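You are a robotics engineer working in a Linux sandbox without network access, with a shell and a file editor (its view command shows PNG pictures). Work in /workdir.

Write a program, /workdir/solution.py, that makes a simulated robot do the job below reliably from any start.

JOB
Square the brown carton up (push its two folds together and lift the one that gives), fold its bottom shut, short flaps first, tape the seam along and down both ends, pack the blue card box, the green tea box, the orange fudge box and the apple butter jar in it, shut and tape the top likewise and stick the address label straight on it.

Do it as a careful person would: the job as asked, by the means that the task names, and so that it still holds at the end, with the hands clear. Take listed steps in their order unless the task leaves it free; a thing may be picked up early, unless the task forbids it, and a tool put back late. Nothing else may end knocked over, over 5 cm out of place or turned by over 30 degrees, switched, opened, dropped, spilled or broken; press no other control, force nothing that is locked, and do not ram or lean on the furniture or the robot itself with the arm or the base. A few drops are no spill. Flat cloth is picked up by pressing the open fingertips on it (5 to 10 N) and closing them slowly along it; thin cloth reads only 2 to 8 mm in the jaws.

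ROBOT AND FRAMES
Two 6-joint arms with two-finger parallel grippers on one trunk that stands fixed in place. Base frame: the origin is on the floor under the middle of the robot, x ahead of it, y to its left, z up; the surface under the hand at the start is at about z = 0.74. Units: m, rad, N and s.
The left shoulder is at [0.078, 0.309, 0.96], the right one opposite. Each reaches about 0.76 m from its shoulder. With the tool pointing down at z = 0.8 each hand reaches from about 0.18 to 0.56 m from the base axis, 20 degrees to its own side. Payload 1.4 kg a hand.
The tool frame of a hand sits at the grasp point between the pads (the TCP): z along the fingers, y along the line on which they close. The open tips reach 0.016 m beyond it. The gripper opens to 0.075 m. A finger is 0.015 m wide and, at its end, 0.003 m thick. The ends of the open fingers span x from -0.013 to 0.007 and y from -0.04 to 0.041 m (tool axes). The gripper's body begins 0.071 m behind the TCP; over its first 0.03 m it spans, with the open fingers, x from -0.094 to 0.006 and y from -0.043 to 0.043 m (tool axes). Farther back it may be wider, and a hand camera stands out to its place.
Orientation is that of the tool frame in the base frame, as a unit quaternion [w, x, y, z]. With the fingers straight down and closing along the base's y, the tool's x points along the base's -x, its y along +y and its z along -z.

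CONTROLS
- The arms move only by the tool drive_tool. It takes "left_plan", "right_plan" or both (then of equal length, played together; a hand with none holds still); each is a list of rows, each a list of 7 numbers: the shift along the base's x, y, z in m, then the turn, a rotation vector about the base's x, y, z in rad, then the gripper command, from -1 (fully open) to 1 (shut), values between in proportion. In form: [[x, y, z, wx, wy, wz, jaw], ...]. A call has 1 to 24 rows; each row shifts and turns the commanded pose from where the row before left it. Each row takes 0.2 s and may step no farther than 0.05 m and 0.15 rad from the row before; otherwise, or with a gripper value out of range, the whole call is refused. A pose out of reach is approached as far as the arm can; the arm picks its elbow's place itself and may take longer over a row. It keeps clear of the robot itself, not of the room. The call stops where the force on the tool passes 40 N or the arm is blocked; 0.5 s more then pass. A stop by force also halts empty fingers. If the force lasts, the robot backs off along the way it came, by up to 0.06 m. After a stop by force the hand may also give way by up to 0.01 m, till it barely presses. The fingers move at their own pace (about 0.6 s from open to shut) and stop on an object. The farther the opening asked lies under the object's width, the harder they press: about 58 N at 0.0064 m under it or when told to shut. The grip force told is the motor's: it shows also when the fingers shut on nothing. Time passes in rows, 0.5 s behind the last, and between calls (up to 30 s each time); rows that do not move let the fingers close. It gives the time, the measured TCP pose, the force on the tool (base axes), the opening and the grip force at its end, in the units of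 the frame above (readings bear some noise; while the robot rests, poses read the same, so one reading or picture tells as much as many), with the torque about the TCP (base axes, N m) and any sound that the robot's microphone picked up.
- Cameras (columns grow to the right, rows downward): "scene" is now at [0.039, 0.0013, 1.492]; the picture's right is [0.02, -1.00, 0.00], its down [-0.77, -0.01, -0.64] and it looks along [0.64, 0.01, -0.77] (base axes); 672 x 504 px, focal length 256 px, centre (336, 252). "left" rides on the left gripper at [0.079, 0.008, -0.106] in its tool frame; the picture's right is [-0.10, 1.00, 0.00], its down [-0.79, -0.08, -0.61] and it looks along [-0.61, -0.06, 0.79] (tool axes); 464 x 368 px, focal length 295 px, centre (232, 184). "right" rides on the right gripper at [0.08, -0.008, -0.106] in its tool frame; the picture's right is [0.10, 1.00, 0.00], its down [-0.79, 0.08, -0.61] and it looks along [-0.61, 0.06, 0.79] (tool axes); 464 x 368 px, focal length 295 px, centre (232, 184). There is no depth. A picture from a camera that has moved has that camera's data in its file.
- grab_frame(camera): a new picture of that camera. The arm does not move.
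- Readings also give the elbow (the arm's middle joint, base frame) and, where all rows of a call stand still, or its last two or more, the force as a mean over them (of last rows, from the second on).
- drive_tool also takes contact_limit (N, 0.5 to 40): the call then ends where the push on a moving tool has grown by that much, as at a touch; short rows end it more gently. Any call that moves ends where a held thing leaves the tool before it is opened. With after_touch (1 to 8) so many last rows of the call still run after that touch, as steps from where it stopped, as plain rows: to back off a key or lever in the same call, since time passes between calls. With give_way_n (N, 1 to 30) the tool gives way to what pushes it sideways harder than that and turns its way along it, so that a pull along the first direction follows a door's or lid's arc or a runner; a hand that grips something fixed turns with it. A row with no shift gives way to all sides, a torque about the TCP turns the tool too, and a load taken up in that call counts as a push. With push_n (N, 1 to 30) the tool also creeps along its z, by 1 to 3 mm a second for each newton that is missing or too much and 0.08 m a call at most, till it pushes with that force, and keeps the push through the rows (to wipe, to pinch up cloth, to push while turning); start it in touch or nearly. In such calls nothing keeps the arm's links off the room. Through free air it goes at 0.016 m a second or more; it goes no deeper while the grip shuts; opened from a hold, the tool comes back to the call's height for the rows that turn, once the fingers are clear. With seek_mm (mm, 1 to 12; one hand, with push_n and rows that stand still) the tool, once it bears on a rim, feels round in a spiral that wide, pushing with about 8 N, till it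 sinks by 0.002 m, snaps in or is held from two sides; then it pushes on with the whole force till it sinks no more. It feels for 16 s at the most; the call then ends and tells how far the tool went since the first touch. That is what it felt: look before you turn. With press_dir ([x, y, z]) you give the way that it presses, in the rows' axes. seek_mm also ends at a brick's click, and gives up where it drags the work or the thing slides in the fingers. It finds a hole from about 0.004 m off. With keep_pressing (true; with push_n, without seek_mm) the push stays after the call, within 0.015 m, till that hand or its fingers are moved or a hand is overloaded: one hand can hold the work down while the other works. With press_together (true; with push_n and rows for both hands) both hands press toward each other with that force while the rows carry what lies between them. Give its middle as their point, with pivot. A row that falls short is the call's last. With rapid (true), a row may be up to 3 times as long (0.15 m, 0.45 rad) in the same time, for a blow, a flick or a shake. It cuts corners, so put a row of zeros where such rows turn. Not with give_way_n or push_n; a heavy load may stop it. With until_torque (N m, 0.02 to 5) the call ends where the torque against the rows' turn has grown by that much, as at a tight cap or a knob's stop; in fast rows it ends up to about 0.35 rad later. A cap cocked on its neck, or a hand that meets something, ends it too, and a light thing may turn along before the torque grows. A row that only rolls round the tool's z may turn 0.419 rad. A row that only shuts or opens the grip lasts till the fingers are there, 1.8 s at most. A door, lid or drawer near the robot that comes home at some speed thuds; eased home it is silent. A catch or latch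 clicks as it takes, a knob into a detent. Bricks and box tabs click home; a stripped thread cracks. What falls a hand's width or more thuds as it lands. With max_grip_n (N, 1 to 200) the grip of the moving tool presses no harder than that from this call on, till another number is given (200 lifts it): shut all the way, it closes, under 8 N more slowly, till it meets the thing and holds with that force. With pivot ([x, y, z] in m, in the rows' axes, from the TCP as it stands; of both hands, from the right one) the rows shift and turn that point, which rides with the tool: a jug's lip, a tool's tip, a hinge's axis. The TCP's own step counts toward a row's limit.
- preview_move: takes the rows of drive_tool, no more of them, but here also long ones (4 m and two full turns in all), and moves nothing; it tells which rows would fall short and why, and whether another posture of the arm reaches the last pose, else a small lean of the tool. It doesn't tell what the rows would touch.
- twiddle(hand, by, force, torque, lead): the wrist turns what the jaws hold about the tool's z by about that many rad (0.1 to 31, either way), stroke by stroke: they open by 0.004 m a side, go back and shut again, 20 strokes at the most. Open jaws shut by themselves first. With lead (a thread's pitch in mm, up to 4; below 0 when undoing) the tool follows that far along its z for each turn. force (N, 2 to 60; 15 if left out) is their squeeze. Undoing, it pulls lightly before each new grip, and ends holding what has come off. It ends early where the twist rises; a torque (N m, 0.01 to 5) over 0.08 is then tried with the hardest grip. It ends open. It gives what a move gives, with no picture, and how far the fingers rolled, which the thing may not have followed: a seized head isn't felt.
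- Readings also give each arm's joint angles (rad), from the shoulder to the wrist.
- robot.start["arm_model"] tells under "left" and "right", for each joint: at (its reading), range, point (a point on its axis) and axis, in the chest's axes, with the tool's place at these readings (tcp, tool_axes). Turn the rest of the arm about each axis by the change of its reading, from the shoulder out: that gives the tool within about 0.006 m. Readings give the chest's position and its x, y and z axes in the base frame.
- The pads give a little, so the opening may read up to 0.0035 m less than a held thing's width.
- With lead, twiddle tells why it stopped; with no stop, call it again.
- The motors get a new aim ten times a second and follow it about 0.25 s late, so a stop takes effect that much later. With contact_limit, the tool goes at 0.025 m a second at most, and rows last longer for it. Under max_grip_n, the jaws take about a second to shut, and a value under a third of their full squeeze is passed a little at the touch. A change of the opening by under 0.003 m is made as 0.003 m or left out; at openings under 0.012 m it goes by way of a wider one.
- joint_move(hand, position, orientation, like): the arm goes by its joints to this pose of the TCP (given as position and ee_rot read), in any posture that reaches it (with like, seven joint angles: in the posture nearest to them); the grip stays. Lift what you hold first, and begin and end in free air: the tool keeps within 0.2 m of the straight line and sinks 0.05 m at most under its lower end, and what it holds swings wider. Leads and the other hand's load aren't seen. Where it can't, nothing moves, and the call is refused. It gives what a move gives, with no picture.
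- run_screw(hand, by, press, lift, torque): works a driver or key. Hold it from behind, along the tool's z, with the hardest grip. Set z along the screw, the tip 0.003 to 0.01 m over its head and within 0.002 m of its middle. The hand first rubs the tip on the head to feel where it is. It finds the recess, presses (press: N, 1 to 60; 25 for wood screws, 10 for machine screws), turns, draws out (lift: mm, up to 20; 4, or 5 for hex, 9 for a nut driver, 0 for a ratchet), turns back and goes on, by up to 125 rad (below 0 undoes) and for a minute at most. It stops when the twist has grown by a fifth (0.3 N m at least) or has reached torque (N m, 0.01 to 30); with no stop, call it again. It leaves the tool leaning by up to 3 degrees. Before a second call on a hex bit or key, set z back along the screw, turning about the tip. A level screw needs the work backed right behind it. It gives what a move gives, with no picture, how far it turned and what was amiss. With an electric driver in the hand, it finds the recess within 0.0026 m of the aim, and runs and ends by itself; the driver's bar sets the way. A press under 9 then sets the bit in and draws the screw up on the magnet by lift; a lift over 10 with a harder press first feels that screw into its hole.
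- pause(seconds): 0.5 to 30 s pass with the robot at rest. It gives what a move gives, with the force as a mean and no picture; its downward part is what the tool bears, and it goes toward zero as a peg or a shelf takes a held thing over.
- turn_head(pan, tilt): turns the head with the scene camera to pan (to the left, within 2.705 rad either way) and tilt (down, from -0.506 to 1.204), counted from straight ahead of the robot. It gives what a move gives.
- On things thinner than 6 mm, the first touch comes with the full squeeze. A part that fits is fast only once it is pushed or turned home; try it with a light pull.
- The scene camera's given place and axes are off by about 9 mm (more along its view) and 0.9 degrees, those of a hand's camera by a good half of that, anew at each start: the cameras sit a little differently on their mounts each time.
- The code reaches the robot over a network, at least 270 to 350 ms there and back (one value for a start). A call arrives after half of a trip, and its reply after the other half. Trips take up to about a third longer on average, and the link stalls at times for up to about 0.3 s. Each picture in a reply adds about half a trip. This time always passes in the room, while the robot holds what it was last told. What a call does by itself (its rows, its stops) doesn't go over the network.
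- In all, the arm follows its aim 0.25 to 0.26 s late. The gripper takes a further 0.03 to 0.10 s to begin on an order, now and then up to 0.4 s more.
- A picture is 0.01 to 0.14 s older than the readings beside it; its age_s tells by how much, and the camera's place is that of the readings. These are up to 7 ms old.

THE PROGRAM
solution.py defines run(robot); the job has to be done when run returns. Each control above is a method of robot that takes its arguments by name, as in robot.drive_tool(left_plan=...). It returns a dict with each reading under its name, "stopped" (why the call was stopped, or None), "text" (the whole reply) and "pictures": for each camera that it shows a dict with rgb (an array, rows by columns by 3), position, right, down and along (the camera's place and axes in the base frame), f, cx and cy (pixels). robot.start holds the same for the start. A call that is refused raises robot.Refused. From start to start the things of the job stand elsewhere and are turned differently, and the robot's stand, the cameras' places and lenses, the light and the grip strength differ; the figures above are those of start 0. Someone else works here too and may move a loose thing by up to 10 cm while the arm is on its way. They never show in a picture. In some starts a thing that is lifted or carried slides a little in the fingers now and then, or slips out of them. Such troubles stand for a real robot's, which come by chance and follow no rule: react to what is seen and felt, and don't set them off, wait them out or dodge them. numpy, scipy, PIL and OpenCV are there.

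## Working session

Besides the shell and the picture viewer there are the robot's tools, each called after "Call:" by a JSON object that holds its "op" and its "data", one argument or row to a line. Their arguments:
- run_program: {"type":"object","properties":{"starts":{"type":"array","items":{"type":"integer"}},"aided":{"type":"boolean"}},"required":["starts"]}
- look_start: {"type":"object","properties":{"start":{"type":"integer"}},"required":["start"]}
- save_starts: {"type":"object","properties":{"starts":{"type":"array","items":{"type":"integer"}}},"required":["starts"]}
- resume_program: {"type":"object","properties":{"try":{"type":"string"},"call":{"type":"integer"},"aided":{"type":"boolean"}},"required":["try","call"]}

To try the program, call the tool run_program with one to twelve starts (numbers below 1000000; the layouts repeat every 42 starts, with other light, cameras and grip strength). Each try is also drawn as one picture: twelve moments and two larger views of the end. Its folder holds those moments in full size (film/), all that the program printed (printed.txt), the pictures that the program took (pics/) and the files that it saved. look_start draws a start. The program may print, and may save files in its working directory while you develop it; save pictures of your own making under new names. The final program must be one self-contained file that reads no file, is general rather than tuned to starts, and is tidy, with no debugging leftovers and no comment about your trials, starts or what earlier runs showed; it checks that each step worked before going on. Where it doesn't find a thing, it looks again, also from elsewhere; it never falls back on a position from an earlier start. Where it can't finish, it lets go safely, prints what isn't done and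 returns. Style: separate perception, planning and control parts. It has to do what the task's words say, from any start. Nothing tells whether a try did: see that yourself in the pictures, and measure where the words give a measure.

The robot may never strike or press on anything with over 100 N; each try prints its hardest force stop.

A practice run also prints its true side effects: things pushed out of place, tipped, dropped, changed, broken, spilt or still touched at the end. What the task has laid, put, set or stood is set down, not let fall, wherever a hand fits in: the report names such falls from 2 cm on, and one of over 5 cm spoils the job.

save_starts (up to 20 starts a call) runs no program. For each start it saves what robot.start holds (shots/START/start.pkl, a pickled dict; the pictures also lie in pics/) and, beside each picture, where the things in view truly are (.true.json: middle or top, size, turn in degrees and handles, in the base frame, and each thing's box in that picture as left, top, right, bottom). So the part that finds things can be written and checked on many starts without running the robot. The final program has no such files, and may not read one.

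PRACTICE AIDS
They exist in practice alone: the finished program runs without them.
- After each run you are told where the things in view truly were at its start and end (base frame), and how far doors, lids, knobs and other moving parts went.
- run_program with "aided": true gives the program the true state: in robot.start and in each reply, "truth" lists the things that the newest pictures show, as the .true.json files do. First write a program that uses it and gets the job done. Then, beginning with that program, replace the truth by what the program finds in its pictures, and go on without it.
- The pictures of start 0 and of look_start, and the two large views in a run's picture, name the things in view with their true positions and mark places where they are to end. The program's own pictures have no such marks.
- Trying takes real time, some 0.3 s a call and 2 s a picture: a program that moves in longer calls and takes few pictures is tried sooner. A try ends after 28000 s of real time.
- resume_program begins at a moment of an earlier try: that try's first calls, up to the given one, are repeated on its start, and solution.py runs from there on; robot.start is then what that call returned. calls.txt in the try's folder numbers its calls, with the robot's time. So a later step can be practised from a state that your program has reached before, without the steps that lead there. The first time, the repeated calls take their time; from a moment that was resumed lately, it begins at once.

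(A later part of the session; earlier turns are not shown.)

```bash
cd /workdir && export OMP_NUM_THREADS=1; cat > p1.py <<'E'
from ed import *
sub('60','''    grasp = good_grasp(good, np.zeros((1, 1)), 0, deepest=PACKING_DEPTH)

    def phase(gap, shares, rises):
        leans = lean * np.interp(rises, (0.07, over), (1, 0.4))
''','''    grasp = good_grasp(good, 0, 0, deepest=PACKING_DEPTH)
    more, = choices((0, 6, 12, 18))

    def phase(gap, shares, rises):
        leans = lean * np.interp(rises, (0.07, over), (1, 0.4)) + more * ramp(rises, 0.03, over)
''')
sub('60','return choose([0], phase(0, V(0.3, 0.4, 1, 1)','return choose((more / 12) ** 2, phase(0, V(0.3, 0.4, 1, 1)')
sub('t_places.py',"    S=scene(n); t=time.time()","    import os; E=eval(os.environ.get('E','[0]*6')); LEFT.errors=RIGHT.errors=Calibration().errors(RIGHT,np.r_[[0]*15,np.radians(E)/Calibration.ZEROS,0,0,0]); LEFT.errors=Calibration().errors(LEFT,np.r_[[0]*6,np.radians(E)/Calibration.ZEROS,[0]*12]); RIGHT.errors=_e(RIGHT,E); LEFT.errors=_e(LEFT,E)\n    S=scene(n); t=time.time()")
s=open('t_places.py').read()
import re
s=re.sub(r"    import os; E=.*\n","    import os; E=eval(os.environ.get('E','[0]*6')); C=Calibration(); u=np.r_[np.radians(E)/C.ZEROS,0,0,0]\n    for a in ARMS: a.errors=C.errors(a,np.r_[[0]*6,u,u])\n",s)
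open('t_places.py','w').write(s)
E
python p1.py && python build.py e_job.py ORACLE=False TRIES=4;  cat > t_tmp2.py <<'E'
import dv,core,collections,traceback
from core import *
for st in (45,60):
    job=dv.check('098_start%d'%st,'make'); S=job.scene; loose=[S.carton,S.gun,*S.goods.values()]; room=S.room(*loose); print(st,[np.degrees(a.errors[:6]) for a in ARMS])
    for x in np.arange(.405,.53,.03):
      row=[]
      for yaw in (34,42):
        for y in np.arange(-.09,-.24,-.04):
            c=Carton(x,y,yaw,standing=True,shear=90,tail_shut=True)
            try:
                k=plan_stowing(GOODS[1],c,room).cost; plan_labelling(S.feeder,replace(c,**SHUT),S.room(S.feeder,*loose)); row.append('%4.1f+%4.1f'%(k,plan_sealing(c,S.table,room).cost))
            except Setback as e:
                n=[fr.name for fr in traceback.extract_tb(e.__traceback__) if fr.name.startswith(('plan_','rest'))][-1]; row.append('%9s'%(n[5:11]+':'+str(e)[4]+('#' if 'room' in str(e) else '.')))
        row.append('|')
      print('%.3f'%x,*row)
E
timeout 500 python t_tmp2.py; python trc.py 098 55 140 170 r
```

```text
45 [array([-0.1, -0.1, -0. , -2.2, -0.3,  1.9]), array([-0.1, -0. ,  0.1, -4.9,  0.8, -1.4])]
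0.405 near_f:r# near_f:r# near_f:r# near_f:r# | near_f:r# near_f:r# near_f:r# near_f:r. |
0.435 taping:l#  1.0+18.7  1.0+20.2  1.0+25.6 |  1.0+16.5  1.0+22.2  1.0+24.3 near_f:r# |
0.465 taping:l# taping:l#  1.1+15.0  1.1+18.6 |  1.7+13.1  1.4+17.5  1.3+20.0 long_f:l# |
0.495 taping:l# taping:l# taping:l#  1.8+22.6 |  2.2+18.3  2.2+20.1  2.2+21.8 long_f:l# |
0.525 steady:r. steady:r. steady:r. steady:r. | steady:r. steady:r. steady:r. steady:r. |
60 [array([ 0.1, -0. ,  0. ,  2.2,  0.8,  4.2]), array([-0.3,  0. , -0. , -2. , -3. ,  0.4])]
0.405     ng:p.     ng:p.     ng:p.     ng:p. |     ng:p.     ng:p.     ng:p.     ng:p. |
0.435  1.0+19.9     ng:p.     ng:p.     ng:p. |     ng:p.     ng:p.     ng:p.     ng:p. |
0.465 taping:l#  1.0+14.0  1.0+13.4  1.0+18.2 |  1.0+13.0  1.0+17.5  1.0+18.5 long_f:l# |
0.495 taping:l# taping:l# taping:l#  1.0+18.4 |  2.0+15.6  1.5+18.0  1.3+19.5 long_f:l# |
0.525 taping:l# taping:l# taping:l# taping:l# | steady:r. steady:r. steady:r. steady:r. |
140 r 13,-205,57 z0,0,-99 g0 F-1,0,0  
141 r -298,-331,302 z13,-62,-76 g0 F0,0,1  
142 r -298,-331,302 z13,-62,-76 g0 F1,0,0  
143 r -298,-331,302 z13,-62,-76 g0 F0,0,1  
144 pic
145 pic
146 r 139,-467,75 z61,-45,-64 g0 F-3,2,-1  
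147 pic
148 r 144,-486,48 z61,-46,-64 g0 F-3,2,1  
149 r 149,-509,22 z61,-46,-63 g0 F-9,9,3  
150 r 133,-419,69 z61,-45,-64 g0 F2,-2,0  
151 r -323,-369,304 z13,-63,-76 g0 F0,-3,3  
152 pic
153 r 133,-434,74 z53,-36,-76 g0 F7,-6,-1  
154 pic
155 r 129,-448,47 z53,-36,-76 g0 F-9,7,0  
156 r 127,-462,22 z53,-36,-76 g0 F-10,7,1  
157 r 140,-384,68 z53,-35,-76 g0 F1,0,-1  
158 r -323,-369,303 z12,-63,-76 g0 F0,-1,0  
159 pic
160 r 132,-398,72 z54,-32,-77 g0 F-3,1,0  
161 pic
162 r 128,-411,50 z55,-33,-76 g0 F-2,2,1  
163 r 120,-424,20 z54,-33,-76 g0 F3,-2,0  
164 r 154,-351,65 z54,-32,-77 g0 F0,1,-1  
165 r -323,-366,300 z13,-62,-76 g0 F0,-1,1  
166 pic
167 r 167,-342,75 z56,-29,-76 g0 F-2,1,0  
168 pic
169 r 175,-331,47 z56,-29,-77 g0 F-2,0,1  
170 r 186,-320,22 z56,-29,-76 g0 F-6,2,1  
```

```bash
cd /workdir && export OMP_NUM_THREADS=1; cat > t_tmp2.py <<'E'
import dv,core,collections,traceback
from core import *
import t_places
from t_places import f
job=dv.check('098_start55','make'); S=job.scene; print([np.degrees(a.errors[:6]) for a in ARMS]); P=choose_places(S)
print('table',f(S.table),'leaf',f(S.leaflet),'places',*[f(c)+' |' for c in(P.flat,P.upturned,P.lying,P.upright)])
for _,L in dv.logs('098',55): pass
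ims=[]
for e in L:
    if e['n'] in (147,154,161,168):
        v,S=dv.view_of(e); ims.append(dv.overlay(v,e['pic']['rgb'],[(S.gun,(0,255,0))],1,False))
        try: print(e['n'],f(S.gun),f(plan_gun_parking(S,P)[0]))
        except Setback as x: print(e['n'],f(S.gun),x)
dv.mont(ims,2)
E
timeout 500 python t_tmp2.py
```

```text
[array([ 0.3, -0.1,  0. ,  1.9,  0.3, -3.8]), array([-0.5, -0.1, -0. , -1.1, -1.9, -1.9])]
table 26 -35   0 leaf 66 -36  -2 places 45 -25  -5 | 42 -13  36 | 45 -13   0 | 47 -13  38 |
147 74 -74   3 {'the right hand has no reach for the move': 106, 'there is no place for the tape gun': 643, "the place is too near the table's edge": 176}
154 72 -77 -14 {'the right hand has no reach for the move': 106, 'there is no place for the tape gun': 643, "the place is too near the table's edge": 176}
161 70 -78 -31 {'there is no place for the tape gun': 644, 'the right hand has no reach for the move': 105, "the place is too near the table's edge": 176}
168 68 -80 -46 {'there is no place for the tape gun': 644, 'the right hand has no reach for the move': 105, "the place is too near the table's edge": 176}
```

View /workdir/v/a.png

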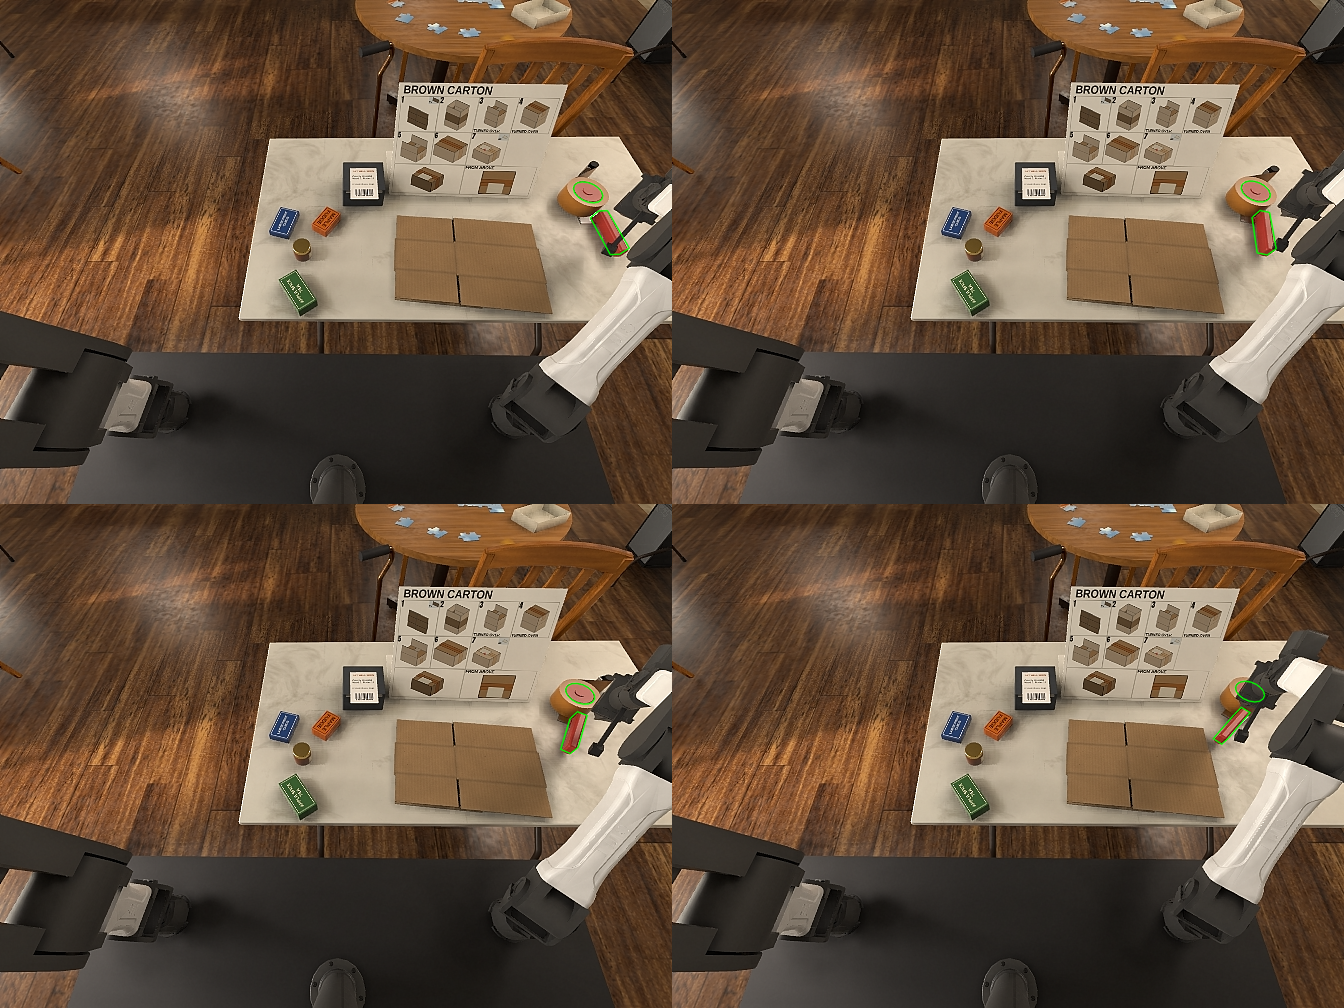

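```bash
cd /workdir && export OMP_NUM_THREADS=1; cat > p1.py <<'E'
from ed import *
sub('65','''    """The carton as it is to lie or stand for each stage, and the space that the work needs."""''','''    """The carton as it is to lie or stand for each stage, and the space needed till it first stands, and later."""''')
sub('65','''    needed: np.ndarray
''','''    opening: np.ndarray
    sealing: np.ndarray

    @property
    def needed(self):
        return np.vstack([self.opening, self.sealing])
''')
sub('65','''    needed = (square + bottom + turn + top).swept()
    return Places(flat, upturned, lying, upright, needed[needed[:, 2] - needed[:, 3] < TABLE_Z + 0.09])
''','''    needed = [balls[balls[:, 2] - balls[:, 3] < TABLE_Z + 0.09] for balls in (square.swept(), (bottom + turn + top).swept())]
    return Places(flat, upturned, lying, upright, *needed)
''')
between('65','def plan_gun_parking','def plan_clearing','''def plan_gun_parking(scene, needed, carton=None):
    """The nearest place for the gun that is out of the way, and from which it can be taken up to tape a given carton."""
    gun, room = scene.gun, scene.room(scene.gun)

    def parking(target):
        resting(scene.table, target.frame.place(np.array([NIL, Gun.ROLL, Gun.CENTRE])), 0.04)
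        if in_the_way(target, needed):
            raise Setback('there is no place for the tape gun')
        lifting = plan_gun_lift(target, scene.room(gun, scene.carton).holding(*carton.boxes())).cost if carton else 0
        return Plan(cost=lifting) + (Plan() if target is gun else plan_gun_slide(gun, target, room))
    options = around(gun, np.arange(0.4, 0.7, 0.025), np.arange(-0.71, -0.4, 0.025), range(0, 71, 10), (0.15, 0.15, 60))
    return cheapest([(-2, gun)] + options, parking)[0]


def plan_gun_return(gun, home, room):
    """The place nearest to where the gun first lay to which it can be slid back."""
    steps = np.arange(-0.1, 0.101, 0.0125)
    options = [(cost + (turn / 24) ** 2, place.recentred(home.yaw)) for turn in range(-24, 25, 8)
               for cost, place in around(replace(home, yaw=home.yaw + turn), home.x + steps, home.y + steps, [home.yaw + turn])]
    return cheapest(options, lambda target: plan_gun_slide(gun, target, room), 1)[0]


''')
between('80','    def make_room','    # ---- Erecting','''    def make_room(self):
        scene = self.scene
        if not self.places:
            self.push_leaflet()
            self.places = choose_places(scene)
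        places = self.places
        self.clear(places.needed)
        self.place_flat(self.look())
        scene.gun = self.eye.thing(scene.gun)
        if in_the_way(scene.gun, places.opening):
            try:
                target = plan_gun_parking(scene, places.needed, places.upturned)
            except Setback:
                target = plan_gun_parking(scene, places.opening)
            self.slide_gun(target)

    def ready_gun(self):
        """Bring the gun to where it can be taken up, and draw it nearer first if its handle is too far off."""
        driver, scene = self.driver, self.scene
        for _ in range(3):
            self.park()
            gun = scene.gun = self.eye.thing(scene.gun)
            with suppress(Setback):
                target = plan_gun_parking(scene, self.places.sealing, self.places.upturned)
                break
            behind, pull = plan_gun_pull(gun, self.room(gun))
            self.go(behind)
            self.eye.confirm(gun)
            driver.follow(behind, step=0.012, every=4, steer=[RIGHT], guard=0.02)
            driver.follow(pull, step=0.008)
        else:
            raise Setback('the tape gun is out of reach')
        if target is not gun:
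            self.slide_gun(target)

''')
sub('80','''                'fold the bottom shut':''','''                'lay the tape gun ready': self.ready_gun,
                'fold the bottom shut':''')
sub('80','self.park_gun()','self.ready_gun()')
sub('t_places.py','''        g,pl=plan_gun_parking(S,P); out+=' gun '+('home      ' if g is S.gun else f(g)); S.gun=g; out+=' clear '
''','''        home=S.gun; c0=S.carton; S.carton=P.flat
        if in_the_way(S.gun,P.opening):
            try: S.gun=plan_gun_parking(S,P.needed,P.upturned); out+=' g1'
            except Setback: S.gun=plan_gun_parking(S,P.opening); out+=' g0'
        S.carton=P.upturned
        try: g=plan_gun_parking(S,P.sealing,P.upturned); out+=' g2' if g is not S.gun else ''; S.gun=g; out+=' '+f(g)
        except Setback: out+=' PULL'
        S.carton=c0; out+=' clear '
''')
E
python p1.py; grep -n astuple src/*.py; sed -i 's/from dataclasses import astuple, /from dataclasses import /' src/10_geometry.py; python build.py e_job.py ORACLE=False TRIES=4; cat > t_tmp2.py <<'E'
import dv,core,collections,traceback,time
from core import *
import t_places
from t_places import f
job=dv.check('098_start55','make'); S=job.scene; P=choose_places(S); home=S.gun; print(in_the_way(home,P.opening))
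for _,L in dv.logs('098',55): pass
for e in L:
    if e['n'] in (147,154,161):
        v,S=dv.view_of(e); S.carton=P.upturned
        try:
            t=time.time(); g=plan_gun_parking(S,P.sealing,P.upturned); print(e['n'],f(S.gun),'->',f(g),'%.0fs'%(time.time()-t)); S.gun=g; S.carton=P.upright
            r=plan_gun_return(g,home,S.room(g)); print('back',f(r),(r.frame.place(Gun.CENTRE)-home.frame.place(Gun.CENTRE))*1e3,'%.0fs'%(time.time()-t))
        except Setback as x: print(e['n'],f(S.gun),x)
E
timeout 500 python t_tmp2.py; (E='[0,0,0,-6,2,4]' timeout 3000 python t_places.py 6 10 13 18 41 14 3 0 1 2 4 5 7 8 9 11 12 > places_a.txt 2>&1 &) 
```

```text
src/10_geometry.py:10:from dataclasses import astuple, dataclass, field, replace
False
147 74 -74   3 {'the right hand has no reach for the move': 976, 'the right hand has no room for the move': 18, "the place is too near the table's edge": 247, 'there is no place for the tape gun': 8}
154 72 -77 -14 -> 60 -63  20 0s
back 72 -75  -5 [-12.5  12.5   0. ] 0s
161 70 -78 -31 -> 53 -71  10 0s
back 72 -75  -5 [-12.5  12.5   0. ] 0s
```

```bash
cd /workdir && export OMP_NUM_THREADS=1; grep -n "^def is_shut" -A75 src/40_perception.py | cut -d- -f2- | sed -n 1,80p; cat t_snd.py | head -30; timeout 300 python t_snd.py 098 | cut -c1-400
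```

```text
296:def is_shut(view, carton):
    """Whether the far flap is down: else the dark inside shows beyond the near one."""
    near, far = (view.light[view.mask([carton.rim.box((x - 0.03, -0.1, 0), (x + 0.03, 0.1, 0)).corners()]) & ~view.hidden]
                 for x in (-0.04, 0.04))
    return min(len(near), len(far)) > 20 and np.percentile(far, 20) > 0.6 * np.median(near)


def is_taped(view, carton):
    """Whether the seam and the left wall below it are more orange than the card beside them."""
    along = np.r_[np.linspace(-0.1, 0.1, 12), [Carton.LONG / 2] * 2][:, None]
    heights = np.r_[[Carton.CARD / 2] * 12, -0.013, -0.03][:, None]
    seam, card = (view.tint.sum(-1)[view.pixels(carton.rim.at(V(-across, across), along, heights))]
                  for across in (0.011, 0.052))
    return (seam.mean(1) > np.median(card) + 0.25).all()


def is_packed(view, good, carton):
    """Whether a good is seen in the carton. Card in deep shade looks as warm as some of them."""
    alike = view.tinted(good.tint, *good.tolerance) * ((view.light > 0.24) | (view.tint[..., 0] < 0))
    alike = cv2.blur(alike, (9, 9))
    return any((np.abs(carton.frame.local(place)[:2]) < V(Carton.WIDE, Carton.LONG) / 2).all()
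               for place in view.blobs(alike, TABLE_Z + 0.04, 5e-4))


def is_loaded(view, feeder):
    """Whether the label lies on the feeder."""
    top = feeder.frame.box((-0.05, -0.03, Feeder.HEIGHT), (0.025, 0.03, Feeder.HEIGHT)).corners()
    seen = view.mask([top]) & ~view.hidden
    return seen.sum() > 30 and view.dark()[seen].mean() < 0.5


def find_label(view, carton):
    """The label on the carton's top, if it is there."""
    evidence = 2 * filled((1 - view.brown()) * view.mask([carton.panels()[:4, 2]], -2)) - 1
    guesses = [Label(*carton.frame.at(across, along, 0)[:2], carton.yaw + askew) for askew in (-20, 0, 20)
               for across in (-0.035, 0, 0.035) for along in (-0.04, 0, 0.04)]
    fit = Fit(view, evidence, guesses)
    label = fit.refine(guesses, PLACE)
    return label if fit.quality(label)[0] > 0.4 else None


def find_fingertip(view, empty, pose, reach):
    """Pixel of the shut fingers' tip, within reach of where it should be, against a view without them."""
    zoom, radius = 5, 9
    expected = view.project(pose.place(TIP))
    corner, size = np.round(expected).astype(int) - radius - reach, 2 * (radius + reach) + 1
    if corner.min() < 0 or (corner + size > view.shape[::-1]).any():
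        return None
    window = np.s_[corner[1]:corner[1] + size, corner[0]:corner[0] + size]
    now, before = view.tone[window], empty.tone[window]
    hulls = [pose.place(hull) for hull in SHUT_FINGERS]
    beside = ~view.mask(hulls, 2)[window]
    change = np.float32(length(now - before * np.median(now[beside] / (before[beside] + 1e-3), 0)))
    cover = ramp(change / np.maximum(cv2.dilate(change, np.ones((7, 7))), 0.2), 0.15, 0.7)
    cover = cv2.resize(np.float32(cover), None, fx=zoom, fy=zoom, interpolation=cv2.INTER_LINEAR)
    shape = np.zeros(cover.shape, np.uint8)
    view.draw(shape, hulls, 1, corner, zoom)
    margin = reach * zoom
    shape = cv2.GaussianBlur(np.float32(shape), (0, 0), 0.6 * zoom)[margin:-margin, margin:-margin]
    middle = len(shape) // 2
    weight = cv2.circle(np.zeros_like(shape), (middle, middle), middle, 1, -1)
    misfit, _, shift, _ = cv2.minMaxLoc(cv2.matchTemplate(cover, shape, cv2.TM_SQDIFF, mask=weight))
    shift = (V(*shift) - margin) / zoom
    good = misfit < 0.25 * (shape * weight).sum() and np.abs(shift).max() < reach
    return expected + shift if good else None


class Calibration:
    """Errors of the scene camera's mount and of the arms, from fingertips seen in pictures.

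    The unknowns are of unit spread. With the tool straight down in front of its shoulder, an arm's
    TCP is nearly where it is read, whatever the errors of its joints.
    """

    MOUNT = np.r_[0.006, 0.006, 0.009, np.radians([0.6] * 3)]
    ZEROS = np.radians([0.4, 0.15, 0.15, 2.4, 1.2, 2.7])
import dv,pickle,sys
from core import *
for run in sys.argv[1:]:
 for st,L in dv.logs(run):
    L={e['n']:e for e in L if 'state' in e}; F=None; out={}
    for n,name,r,note in pickle.load(open(f'runs/{run}_start{st}/calls.pkl','rb')):
        if not note.startswith('tape'): continue
        if n in L:
            S=loads(L[n]['state']); F=S['scene'].carton.rim
            for a,x in zip(ARMS,S['errors']): a.errors=x
        if r.get('heard'):
            p=F.local(Frame(*RIGHT.chain(dv.joints(r,RIGHT))[:2]).place(GUN_GRASP.local(Gun.MIDDLE*UP)))*1000
            o=out.setdefault(note,[]); s='%s@%d,%d'%(r['heard'][:9],p[1],p[2])
            o.append(s)
    for k,o in out.items():
        o=[s for i,s in enumerate(o) if i in(0,len(o)-1) or s[:3]!='rip' or o[i-1][:3]!='rip' or o[i+1][:3]!='rip']
        print(run,st,k[9:],' '.join(o))
098 58 bottom rip@-127,-60 rip@108,-13 snap@110,-59
098 59 bottom rip@-122,-62 rip@112,-57 snap@113,-61
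098 62 bottom rip@-124,-58 rip@113,-57 snap@115,-62
098 65 bottom rip@-124,-58 rip@112,-15 snap@113,-59 rip@-123,-57 rip@115,-15 snap@115,-59 rip@-125,-56 rip@114,-58 snap@114,-59
098 65 top rip@-124,-61 rip@112,-58 snap, rip@112,-59
```

```bash
cd /workdir && export OMP_NUM_THREADS=1; cat > t_taped.py <<'E'
"""t_taped.py RUN.. : the looks after each strip"""
import dv,sys
from core import *
ims=[]
for run in sys.argv[1:]:
 for st,L in dv.logs(run):
  last=None
  for i,e in enumerate(L):
    if not e['note'].startswith('tape') or e['camera']!='scene': continue
    if not all(np.abs(dv.joints(e,a)-Arm.PARKED).max()<.15 for a in ARMS) or i+1>=len(L): continue
    v,S=dv.view_of(e); c=replace(dv.view_of(L[i+1])[1].carton,**SHUT)
    if last and last.apart(c)<.0015: continue
    last=c
    along = np.r_[np.linspace(-0.1, 0.1, 12), [Carton.LONG / 2] * 2][:, None]; heights = np.r_[[Carton.CARD / 2] * 12, -0.013, -0.03][:, None]
    px=[v.pixels(c.rim.at(V(-a,a),along,heights)) for a in (.011,.052)]; seam,card=(v.tint.sum(-1)[p] for p in px)
    print(run,st,e['n'],is_taped(v,c),np.int32((seam.mean(1)-np.median(card))*100))
    x,y=np.int32(v.project(c.rim.origin)); im=cv2.resize(e['pic']['rgb'],None,fx=2.5,fy=2.5,interpolation=cv2.INTER_CUBIC)
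    for r,k in zip(px[0][0].ravel()[-4:],px[0][1].ravel()[-4:]): cv2.circle(im,(int(k*2.5+1),int(r*2.5+1)),1,(0,255,0),-1)
    im=im[int(y*2.5)-140:int(y*2.5)+160,int(x*2.5)-165:int(x*2.5)+165].copy(); cv2.putText(im,'%d %d'%(st,e['n']),(3,14),0,.5,(0,0,255),1); ims.append(im)
dv.mont(ims[:16],4)
E
timeout 300 python t_taped.py 098
```

```text
098 58 421 False [76 77 81 81 81 80 77 75 77 79 81 80 46 -4]
098 58 524 False [77 72 76 79 81 77 83 79 76 79 82 78 55 -5]
098 59 421 True [77 78 73 75 80 72 81 73 87 80 73 87 57 54]
098 62 421 True [67 68 70 72 73 75 75 74 78 79 79 80 64 60]
098 65 453 False [84 71 78 83 79 85 84 86 89 80 84 81 60 -4]
098 65 545 False [75 75 80 79 81 78 80 77 79 83 86 88 60 -5]
098 65 1027 True [84 76 84 82 84 81 85 83 79 81 93 81 52 52]
```

View /workdir/v/a.png

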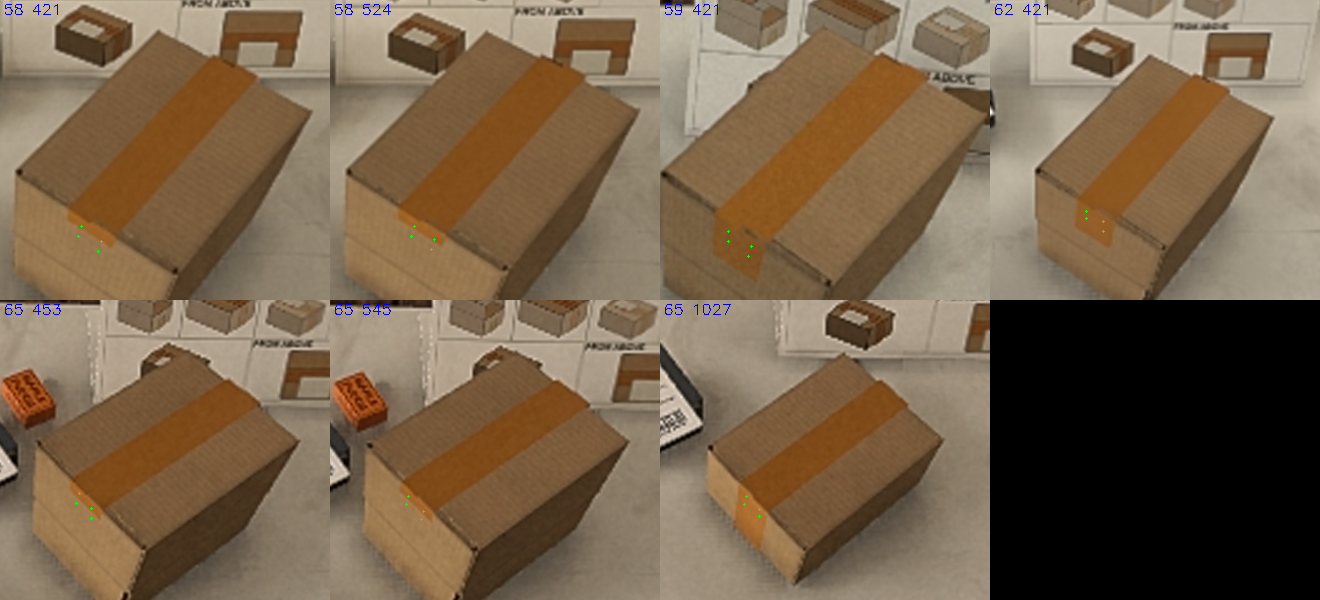

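```bash
cd /workdir && export OMP_NUM_THREADS=1; cat > t_roll.py <<'E'
"""t_roll.py RUN start:snapcall.. : roller on the left wall"""
import dv,pickle,sys
from core import *
run=sys.argv[1]
for spec in sys.argv[2:]:
    st,lo=map(int,spec.split(':'))
    for _,L in dv.logs(run,st): pass
    C=pickle.load(open(f'runs/{run}_start{st}/calls.pkl','rb')); hi=min(n for n,_,r,_ in C if n>lo and 'snap' in (r.get('heard') or ''))
    e=[e for e in L if e['n']<hi and e['camera']=='scene'][-1]; v,S=dv.view_of(e); key=loads(e['state'])['key'][RIGHT]; c=true_carton(e['T'],S.carton)[0]
    after=[e for e in L if e['n']>hi and e['camera']=='scene'][0]; c2=true_carton(after['T'],S.carton)[0]; F=c2.rim
    print(spec,'moved',F.axes.T@(c2.rim.origin-c.rim.origin)*1e3,'spot',(key.spot-GUN_GRASP.local(Gun.MIDDLE*UP))*1e3)
    for n,name,r,note in C:
        if not hi-15<=n<=hi: continue
        P=Frame(*RIGHT.chain(dv.joints(r,RIGHT))[:2]); p=F.local(P.place(key.spot))*1000; G=F.axes.T@P.axes@GUN_GRASP.axes.T; l=F.local(Frame(*LEFT.chain(dv.joints(r,LEFT))[:2]).place(TIP))*1e3
        print('  ',n,'%d,%d,%d'%tuple(p),'tilt %.0f skew %.0f'%(np.degrees(np.arctan2(G[1,0],-G[2,0])),np.degrees(np.arctan2(G[1,2],-G[0,2]))),'F%d,%d,%d'%tuple(-F.axes.T@r['right_force']),'L %d,%d,%d'%tuple(l),r.get('heard') or '')
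E
timeout 300 python t_roll.py 098 65:400 65:580 58:370 59:370
```

```text
65:400 moved [-0.2 -1.2  0. ] spot [-5.5  0.   0.2]
   422 -4,59,7 tilt -27 skew -0 F0,0,-1 L 56,58,-2 rip
   423 -4,73,7 tilt -31 skew -0 F-1,0,-3 L 56,58,-2 
   424 -7,88,7 tilt -35 skew 0 F0,1,-3 L 56,58,-2 rip
   425 -7,95,7 tilt -36 skew 0 F3,1,0 L 56,58,-2 rip
   426 -6,104,8 tilt -36 skew -0 F2,3,4 L 56,58,-2 
   427 -3,107,10 tilt -35 skew -0 F0,0,0 L 56,58,-2 
   428 -3,115,14 tilt -36 skew -0 F2,1,8 L 56,58,-2 
   429 -4,127,12 tilt -37 skew -0 F1,1,5 L 56,58,-2 
   430 -4,133,11 tilt -38 skew 0 F3,3,7 L 56,58,-2 
   431 -4,141,3 tilt -40 skew 0 F-1,0,1 L 56,58,-2 
   432 -5,139,-10 tilt -44 skew 0 F0,0,1 L 56,59,-2 
   433 -14,123,-11 tilt -47 skew 2 F0,-5,4 L 56,58,-2 rip
   434 -4,123,-21 tilt -45 skew 0 F0,-4,2 L 56,58,-2 
   435 -4,123,-38 tilt -45 skew 0 F0,-2,1 L 56,58,-2 
   436 -3,123,-54 tilt -45 skew 0 F0,-2,1 L 56,58,-2 
   437 -5,124,-55 tilt -40 skew 0 F0,-4,6 L 56,58,-2 snap
65:580 moved [ 1.5 -1.5  0. ] spot [-4.8  0.   0.7]
   604 -6,60,7 tilt -27 skew 1 F0,0,-3 L 55,58,-2 rip
   605 -8,73,7 tilt -31 skew 1 F-1,2,-2 L 55,58,-2 
   606 -7,88,7 tilt -35 skew 1 F2,2,1 L 55,58,-2 rip
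   607 -7,97,7 tilt -36 skew 1 F0,2,-1 L 55,58,-2 rip
   608 -6,102,8 tilt -36 skew 1 F0,0,1 L 55,58,-2 
   609 -5,104,9 tilt -36 skew 1 F1,0,4 L 55,58,-2 
   610 -3,117,13 tilt -36 skew -0 F2,2,5 L 55,58,-2 
   611 -7,128,10 tilt -37 skew 0 F1,1,3 L 55,58,-2 
   612 -2,136,12 tilt -38 skew 0 F0,0,2 L 55,58,-2 
   613 -7,140,0 tilt -40 skew 1 F3,4,7 L 55,58,-2 
   614 -3,139,-4 tilt -43 skew 2 F1,1,1 L 55,58,-2 
   615 -14,123,-11 tilt -47 skew 3 F0,-4,1 L 56,58,-2 rip
   616 -5,123,-25 tilt -45 skew 0 F-2,-7,1 L 56,58,-2 
   617 -6,123,-41 tilt -45 skew 0 F-2,-4,1 L 56,58,-2 rip
   618 -6,124,-54 tilt -45 skew 0 F0,-5,2 L 56,58,-2 rip
   619 -5,123,-55 tilt -40 skew -0 F2,-6,0 L 56,58,-2 snap
58:370 moved [-0.8 -4.1  0. ] spot [-9.4  0.   1.6]
   389 -3,59,10 tilt -27 skew 0 F1,0,0 L 57,67,-3 rip
   390 -3,72,10 tilt -31 skew 0 F-2,2,-3 L 57,67,-3 
   391 -3,84,10 tilt -36 skew 0 F0,0,-2 L 57,67,-3 rip
   392 -3,96,10 tilt -36 skew 1 F0,2,-3 L 57,67,-3 rip
   393 -2,104,11 tilt -36 skew 0 F0,1,2 L 57,67,-3 
   394 0,104,12 tilt -36 skew 0 F1,0,3 L 57,67,-3 
   395 0,114,16 tilt -36 skew -0 F3,0,7 L 57,67,-3 
   396 -1,126,17 tilt -37 skew 0 F0,0,2 L 57,67,-3 
   397 -3,133,13 tilt -38 skew 1 F0,1,2 L 57,67,-3 
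   398 -3,138,4 tilt -40 skew 0 F0,0,1 L 57,67,-3 
   399 -4,138,-9 tilt -45 skew 1 F0,1,0 L 57,67,-3 
   400 -6,124,-7 tilt -46 skew 1 F-1,-6,2 L 58,66,-3 rip
   401 0,124,-20 tilt -45 skew 0 F3,-3,3 L 58,66,-3 
   402 -1,125,-35 tilt -45 skew 0 F0,-3,2 L 58,66,-3 
   403 -1,125,-51 tilt -45 skew 0 F0,-3,2 L 58,66,-3 
   404 -2,125,-52 tilt -40 skew -0 F-3,-5,4 L 57,66,-3 snap
59:370 moved [ 1.2 -3.2  0. ] spot [-10.2   0.    0.2]
   390 -1,60,10 tilt -27 skew 0 F-1,2,-3 L 60,58,-3 rip
   391 -2,75,10 tilt -31 skew 0 F0,0,-2 L 60,58,-3 
   392 -3,87,10 tilt -35 skew 1 F2,2,0 L 60,58,-3 rip
   393 -3,99,11 tilt -35 skew 1 F1,1,-1 L 60,58,-3 rip
   394 -2,107,11 tilt -35 skew 0 F1,1,3 L 60,58,-3 
   395 0,108,11 tilt -35 skew 0 F0,0,3 L 60,58,-3 
   396 1,116,17 tilt -36 skew -0 F0,1,3 L 60,58,-3 
   397 -2,126,14 tilt -37 skew 0 F2,0,3 L 60,58,-3 
   398 0,135,15 tilt -38 skew 1 F0,1,3 L 60,58,-3 
   399 0,143,3 tilt -40 skew 1 F0,0,2 L 60,58,-3 
   400 -1,141,-10 tilt -44 skew 1 F-1,0,2 L 60,58,-3 
   401 -4,126,-9 tilt -46 skew 2 F-1,-6,2 L 60,58,-4 rip
   402 0,126,-21 tilt -45 skew 1 F-3,-6,1 L 60,58,-4 rip
   403 0,127,-36 tilt -45 skew 1 F0,-4,1 L 60,58,-4 
   404 -1,127,-50 tilt -45 skew 1 F0,-3,2 L 60,58,-4 rip
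   405 -1,128,-54 tilt -40 skew 0 F3,-4,2 L 60,58,-4 snap
```

```bash
cd /workdir && export OMP_NUM_THREADS=1; cat > t_snd2.py <<'E'
"""rips on both walls"""
import dv,pickle,sys
from core import *
for run in sys.argv[1:]:
 for st,L in dv.logs(run):
    L={e['n']:e for e in L if 'state' in e}; F=None; o=[]; sp=GUN_GRASP.local(Gun.MIDDLE*UP)
    for n,name,r,note in pickle.load(open(f'runs/{run}_start{st}/calls.pkl','rb')):
        if not note.startswith('tape'): continue
        if n in L:
            S=loads(L[n]['state']); F=S['scene'].carton.rim; k=S['key'][RIGHT]
            if k.spot[0]>.1: sp=k.spot
            for a,x in zip(ARMS,S['errors']): a.errors=x
        p=F.local(Frame(*RIGHT.chain(dv.joints(r,RIGHT))[:2]).place(sp))*1000; h=r.get('heard') or ''
        if name=='drive_tool' and abs(p[0])<25 and -80<p[2]<0 and 100<abs(p[1])<134 and r['right_finger_gap']>.015:
            if p[1]>0 and o and o[-1][0]=='R': o.append('  |')
            l=F.local(Frame(*LEFT.chain(dv.joints(r,LEFT))[:2]).place(TIP))*1e3
            o.append('%s%d%s'%('R' if p[1]<0 else 'L',-p[2],'*'*('rip' in h))+('(y%d l%d)'%(abs(p[1]),l[1]) if not o or 'snap' in h or (p[1]<0 and p[2]>-22) else ''))
        if 'snap' in h: print(run,st,note[9:12],*o); o=[]
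E
timeout 400 python t_snd2.py 093 095 098; cat places_a.txt
```

```text
 6 P L638,203  !! {'there is no room to move the thing': 1504, 'the right hand has no room for the move': 13, 'the left hand has no room for the move': 21, "the place is too near the table's edge": 28, 'the right hand has no reach for the move': 3} ['choose_places', 'cheapest'] 71s
10  L727,194 c8 47 -27   0 | 40 -13  36 | 47 -13  20 | 47 -15  38 stay g2 55 -71  10 clear gLaLbL pack BGOA 43s
13  L635,270 c6 41 -29  -6 | 40 -13  36 | 47 -13  10 | 45 -11  38 stay g2 55 -71  10 clear gLoLaRbL pack BGOA 50s
18  L755,215  !! {"the place is too near the table's edge": 192, 'the left hand has no room for the move': 33, 'the right hand has no room for the move': 108, 'the right hand has no reach for the move': 135} ['choose_places', 'cheapest'] 14sTraceback (most recent call last):
  File "/workdir/t_snd2.py", line 13, in <module>
    p=F.local(Frame(*RIGHT.chain(dv.joints(r,RIGHT))[:2]).place(sp))*1000; h=r.get('heard') or ''
      ^^^^^^^
AttributeError: 'NoneType' object has no attribute 'local'
```

```bash
cd /workdir && export OMP_NUM_THREADS=1; sed -i "s/^        p=F.local(Frame(\*RIGHT/        if F is None: continue\n&/" t_snd2.py; timeout 400 python t_snd2.py 093 095 098
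```

```text
Traceback (most recent call last):
  File "/workdir/t_snd2.py", line 14, in <module>
    p=F.local(Frame(*RIGHT.chain(dv.joints(r,RIGHT))[:2]).place(sp))*1000; h=r.get('heard') or ''
                                 ~~~~~~~~~^^^^^^^^^
  File "/workdir/dv.py", line 15, in joints
    def joints(e,a): return np.array(e[a.name+'_joint angles'])[[0,1,3,4,5,6]]
                                     ~^^^^^^^^^^^^^^^^^^^^^^^^
KeyError: 'right_joint angles'
```

```bash
cd /workdir && export OMP_NUM_THREADS=1; sed -i "s/if F is None: continue/if F is None or name!='drive_tool': continue/" t_snd2.py; timeout 400 python t_snd2.py 093 095 098
```

```text
093 43 bot R52(y126 l79) R52 R51* R44 R27* R10(y113 l77) R6*(y127 l79) R5(y130 l79) R2(y128 l79)   | L10 L9* L21* L35 L51* L54(y117 l54)
093 43 top L55(y124 l54) R50 R50 R52* R42 R26* R12*(y126 l78) R9(y130 l78)   | L8 L8* L21* L38 L52*(y117 l55)
093 43 top L53(y122 l55)
093 53 bot R64(y133 l69) R52 R52 R52* R46 R27* R12*(y124 l69) R12(y131 l69)   | L5 L5* L18 L34* L48* L50(y116 l54)
095 42 bot R50(y127 l83) R50 R52 R43 R27* R12(y116 l82) R11(y129 l83) R6(y130 l83) R1(y133 l83)   | L6 L6* L17* L32 L48* L49(y121 l51)
095 42 top L48(y125 l51) R53 R53 R52* R41 R27 R12(y126 l79) R11(y131 l79) R5(y133 l78)
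095 44 bot R50(y133 l79) R50* R45 R26* R13*(y125 l78)   | L8 L6* L19* L34 L50* L50(y114 l49)
095 44 top L50(y119 l49) R52* R43 R28* R12*(y132 l76)   | L6 L3* L20* L35 L51*(y110 l54)
095 44 top L51(y116 l54)
095 51 bot R71(y133 l72) R53 R54 R52 R42* R26* R12(y120 l71) R12(y128 l72) R4(y132 l72)   | L5 L6* L17 L31 L45* L48(y121 l52)
095 51 top L46(y125 l52) R53 R52 R52*(y127 l68)
095 51 top R42(y127 l68) R26* R11*(y126 l68) R11(y132 l68)   | L7 L4* L18 L34* L48 L50(y119 l52)
095 52 bot R52(y130 l77) R52 R51* R43 R25* R12(y119 l76) R9*(y130 l78) R6(y132 l78)   | L8 L8* L19* L36 L50* L52(y121 l49)
095 53 bot R62(y133 l77) R49 R50 R50* R45 R28* R10*(y120 l76) R8(y131 l76) R7(y132 l76)   | L8 L7* L17 L35* L48 L51(y120 l51)
095 53 top L52(y122 l51) R51 R52 R53* R43 R28* R13*(y127 l71)   | L6 L5* L16* L32 L47* L49*(y119 l53)
095 56 bot R50(y133 l79) R50* R46 R25* R11*(y127 l78)   | L5 L5* L17 L34* L48* L50(y117 l50)
095 56 top L50(y122 l50) R51* R44 R29* R13*(y130 l68)
095 57 bot R52(y127 l85) R52 R51* R44 R24* R11*(y124 l85) R11(y132 l85)   | L9 L8* L21 L36* L50 L54(y118 l51)
098 58 bot R49(y130 l87) R51 R51* R44 R27* R13*(y128 l87)   | L9 L7* L20 L35 L51 L52(y116 l56)
098 59 bot R52(y126 l76) R52 R52* R43 R25* R12(y118 l75) R10(y128 l76) R5(y132 l76)   | L10 L9* L21* L36 L50* L54(y120 l50)
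098 62 bot R53*(y125 l79) R53 R51 R42 R24* R10*(y115 l78) R10(y127 l79) R5(y127 l79) R2(y128 l79)   | L1 L11 L11* L23* L40 L54* L58(y118 l51)
098 65 bot R53(y126 l72) R53 R53* R41 R24* R12*(y119 l71) R11(y129 l72) R5(y129 l72)   | L10 L11* L21 L38 L54 L55(y117 l50)
098 65 bot L55(y119 l50) R50 R52 R52* R42 R27* R13*(y123 l59) R13(y127 l59) R8(y130 l59)   | L11* L27 L41 L54 L55(y119 l50)
098 65 bot L53(y126 l50) R51* R52 R51 R42* R26 R13*(y122 l60) R13(y128 l60) R6(y131 l60)   | L4 L11* L25 L41* L54* L55(y117 l50)
098 65 top L55(y123 l50) R49 R50 R52* R44 R28* R14*(y125 l70) R13(y130 l70) R6(y132 l70)   | L11 L10* L19 L38* L52* L53*(y118 l51)
```

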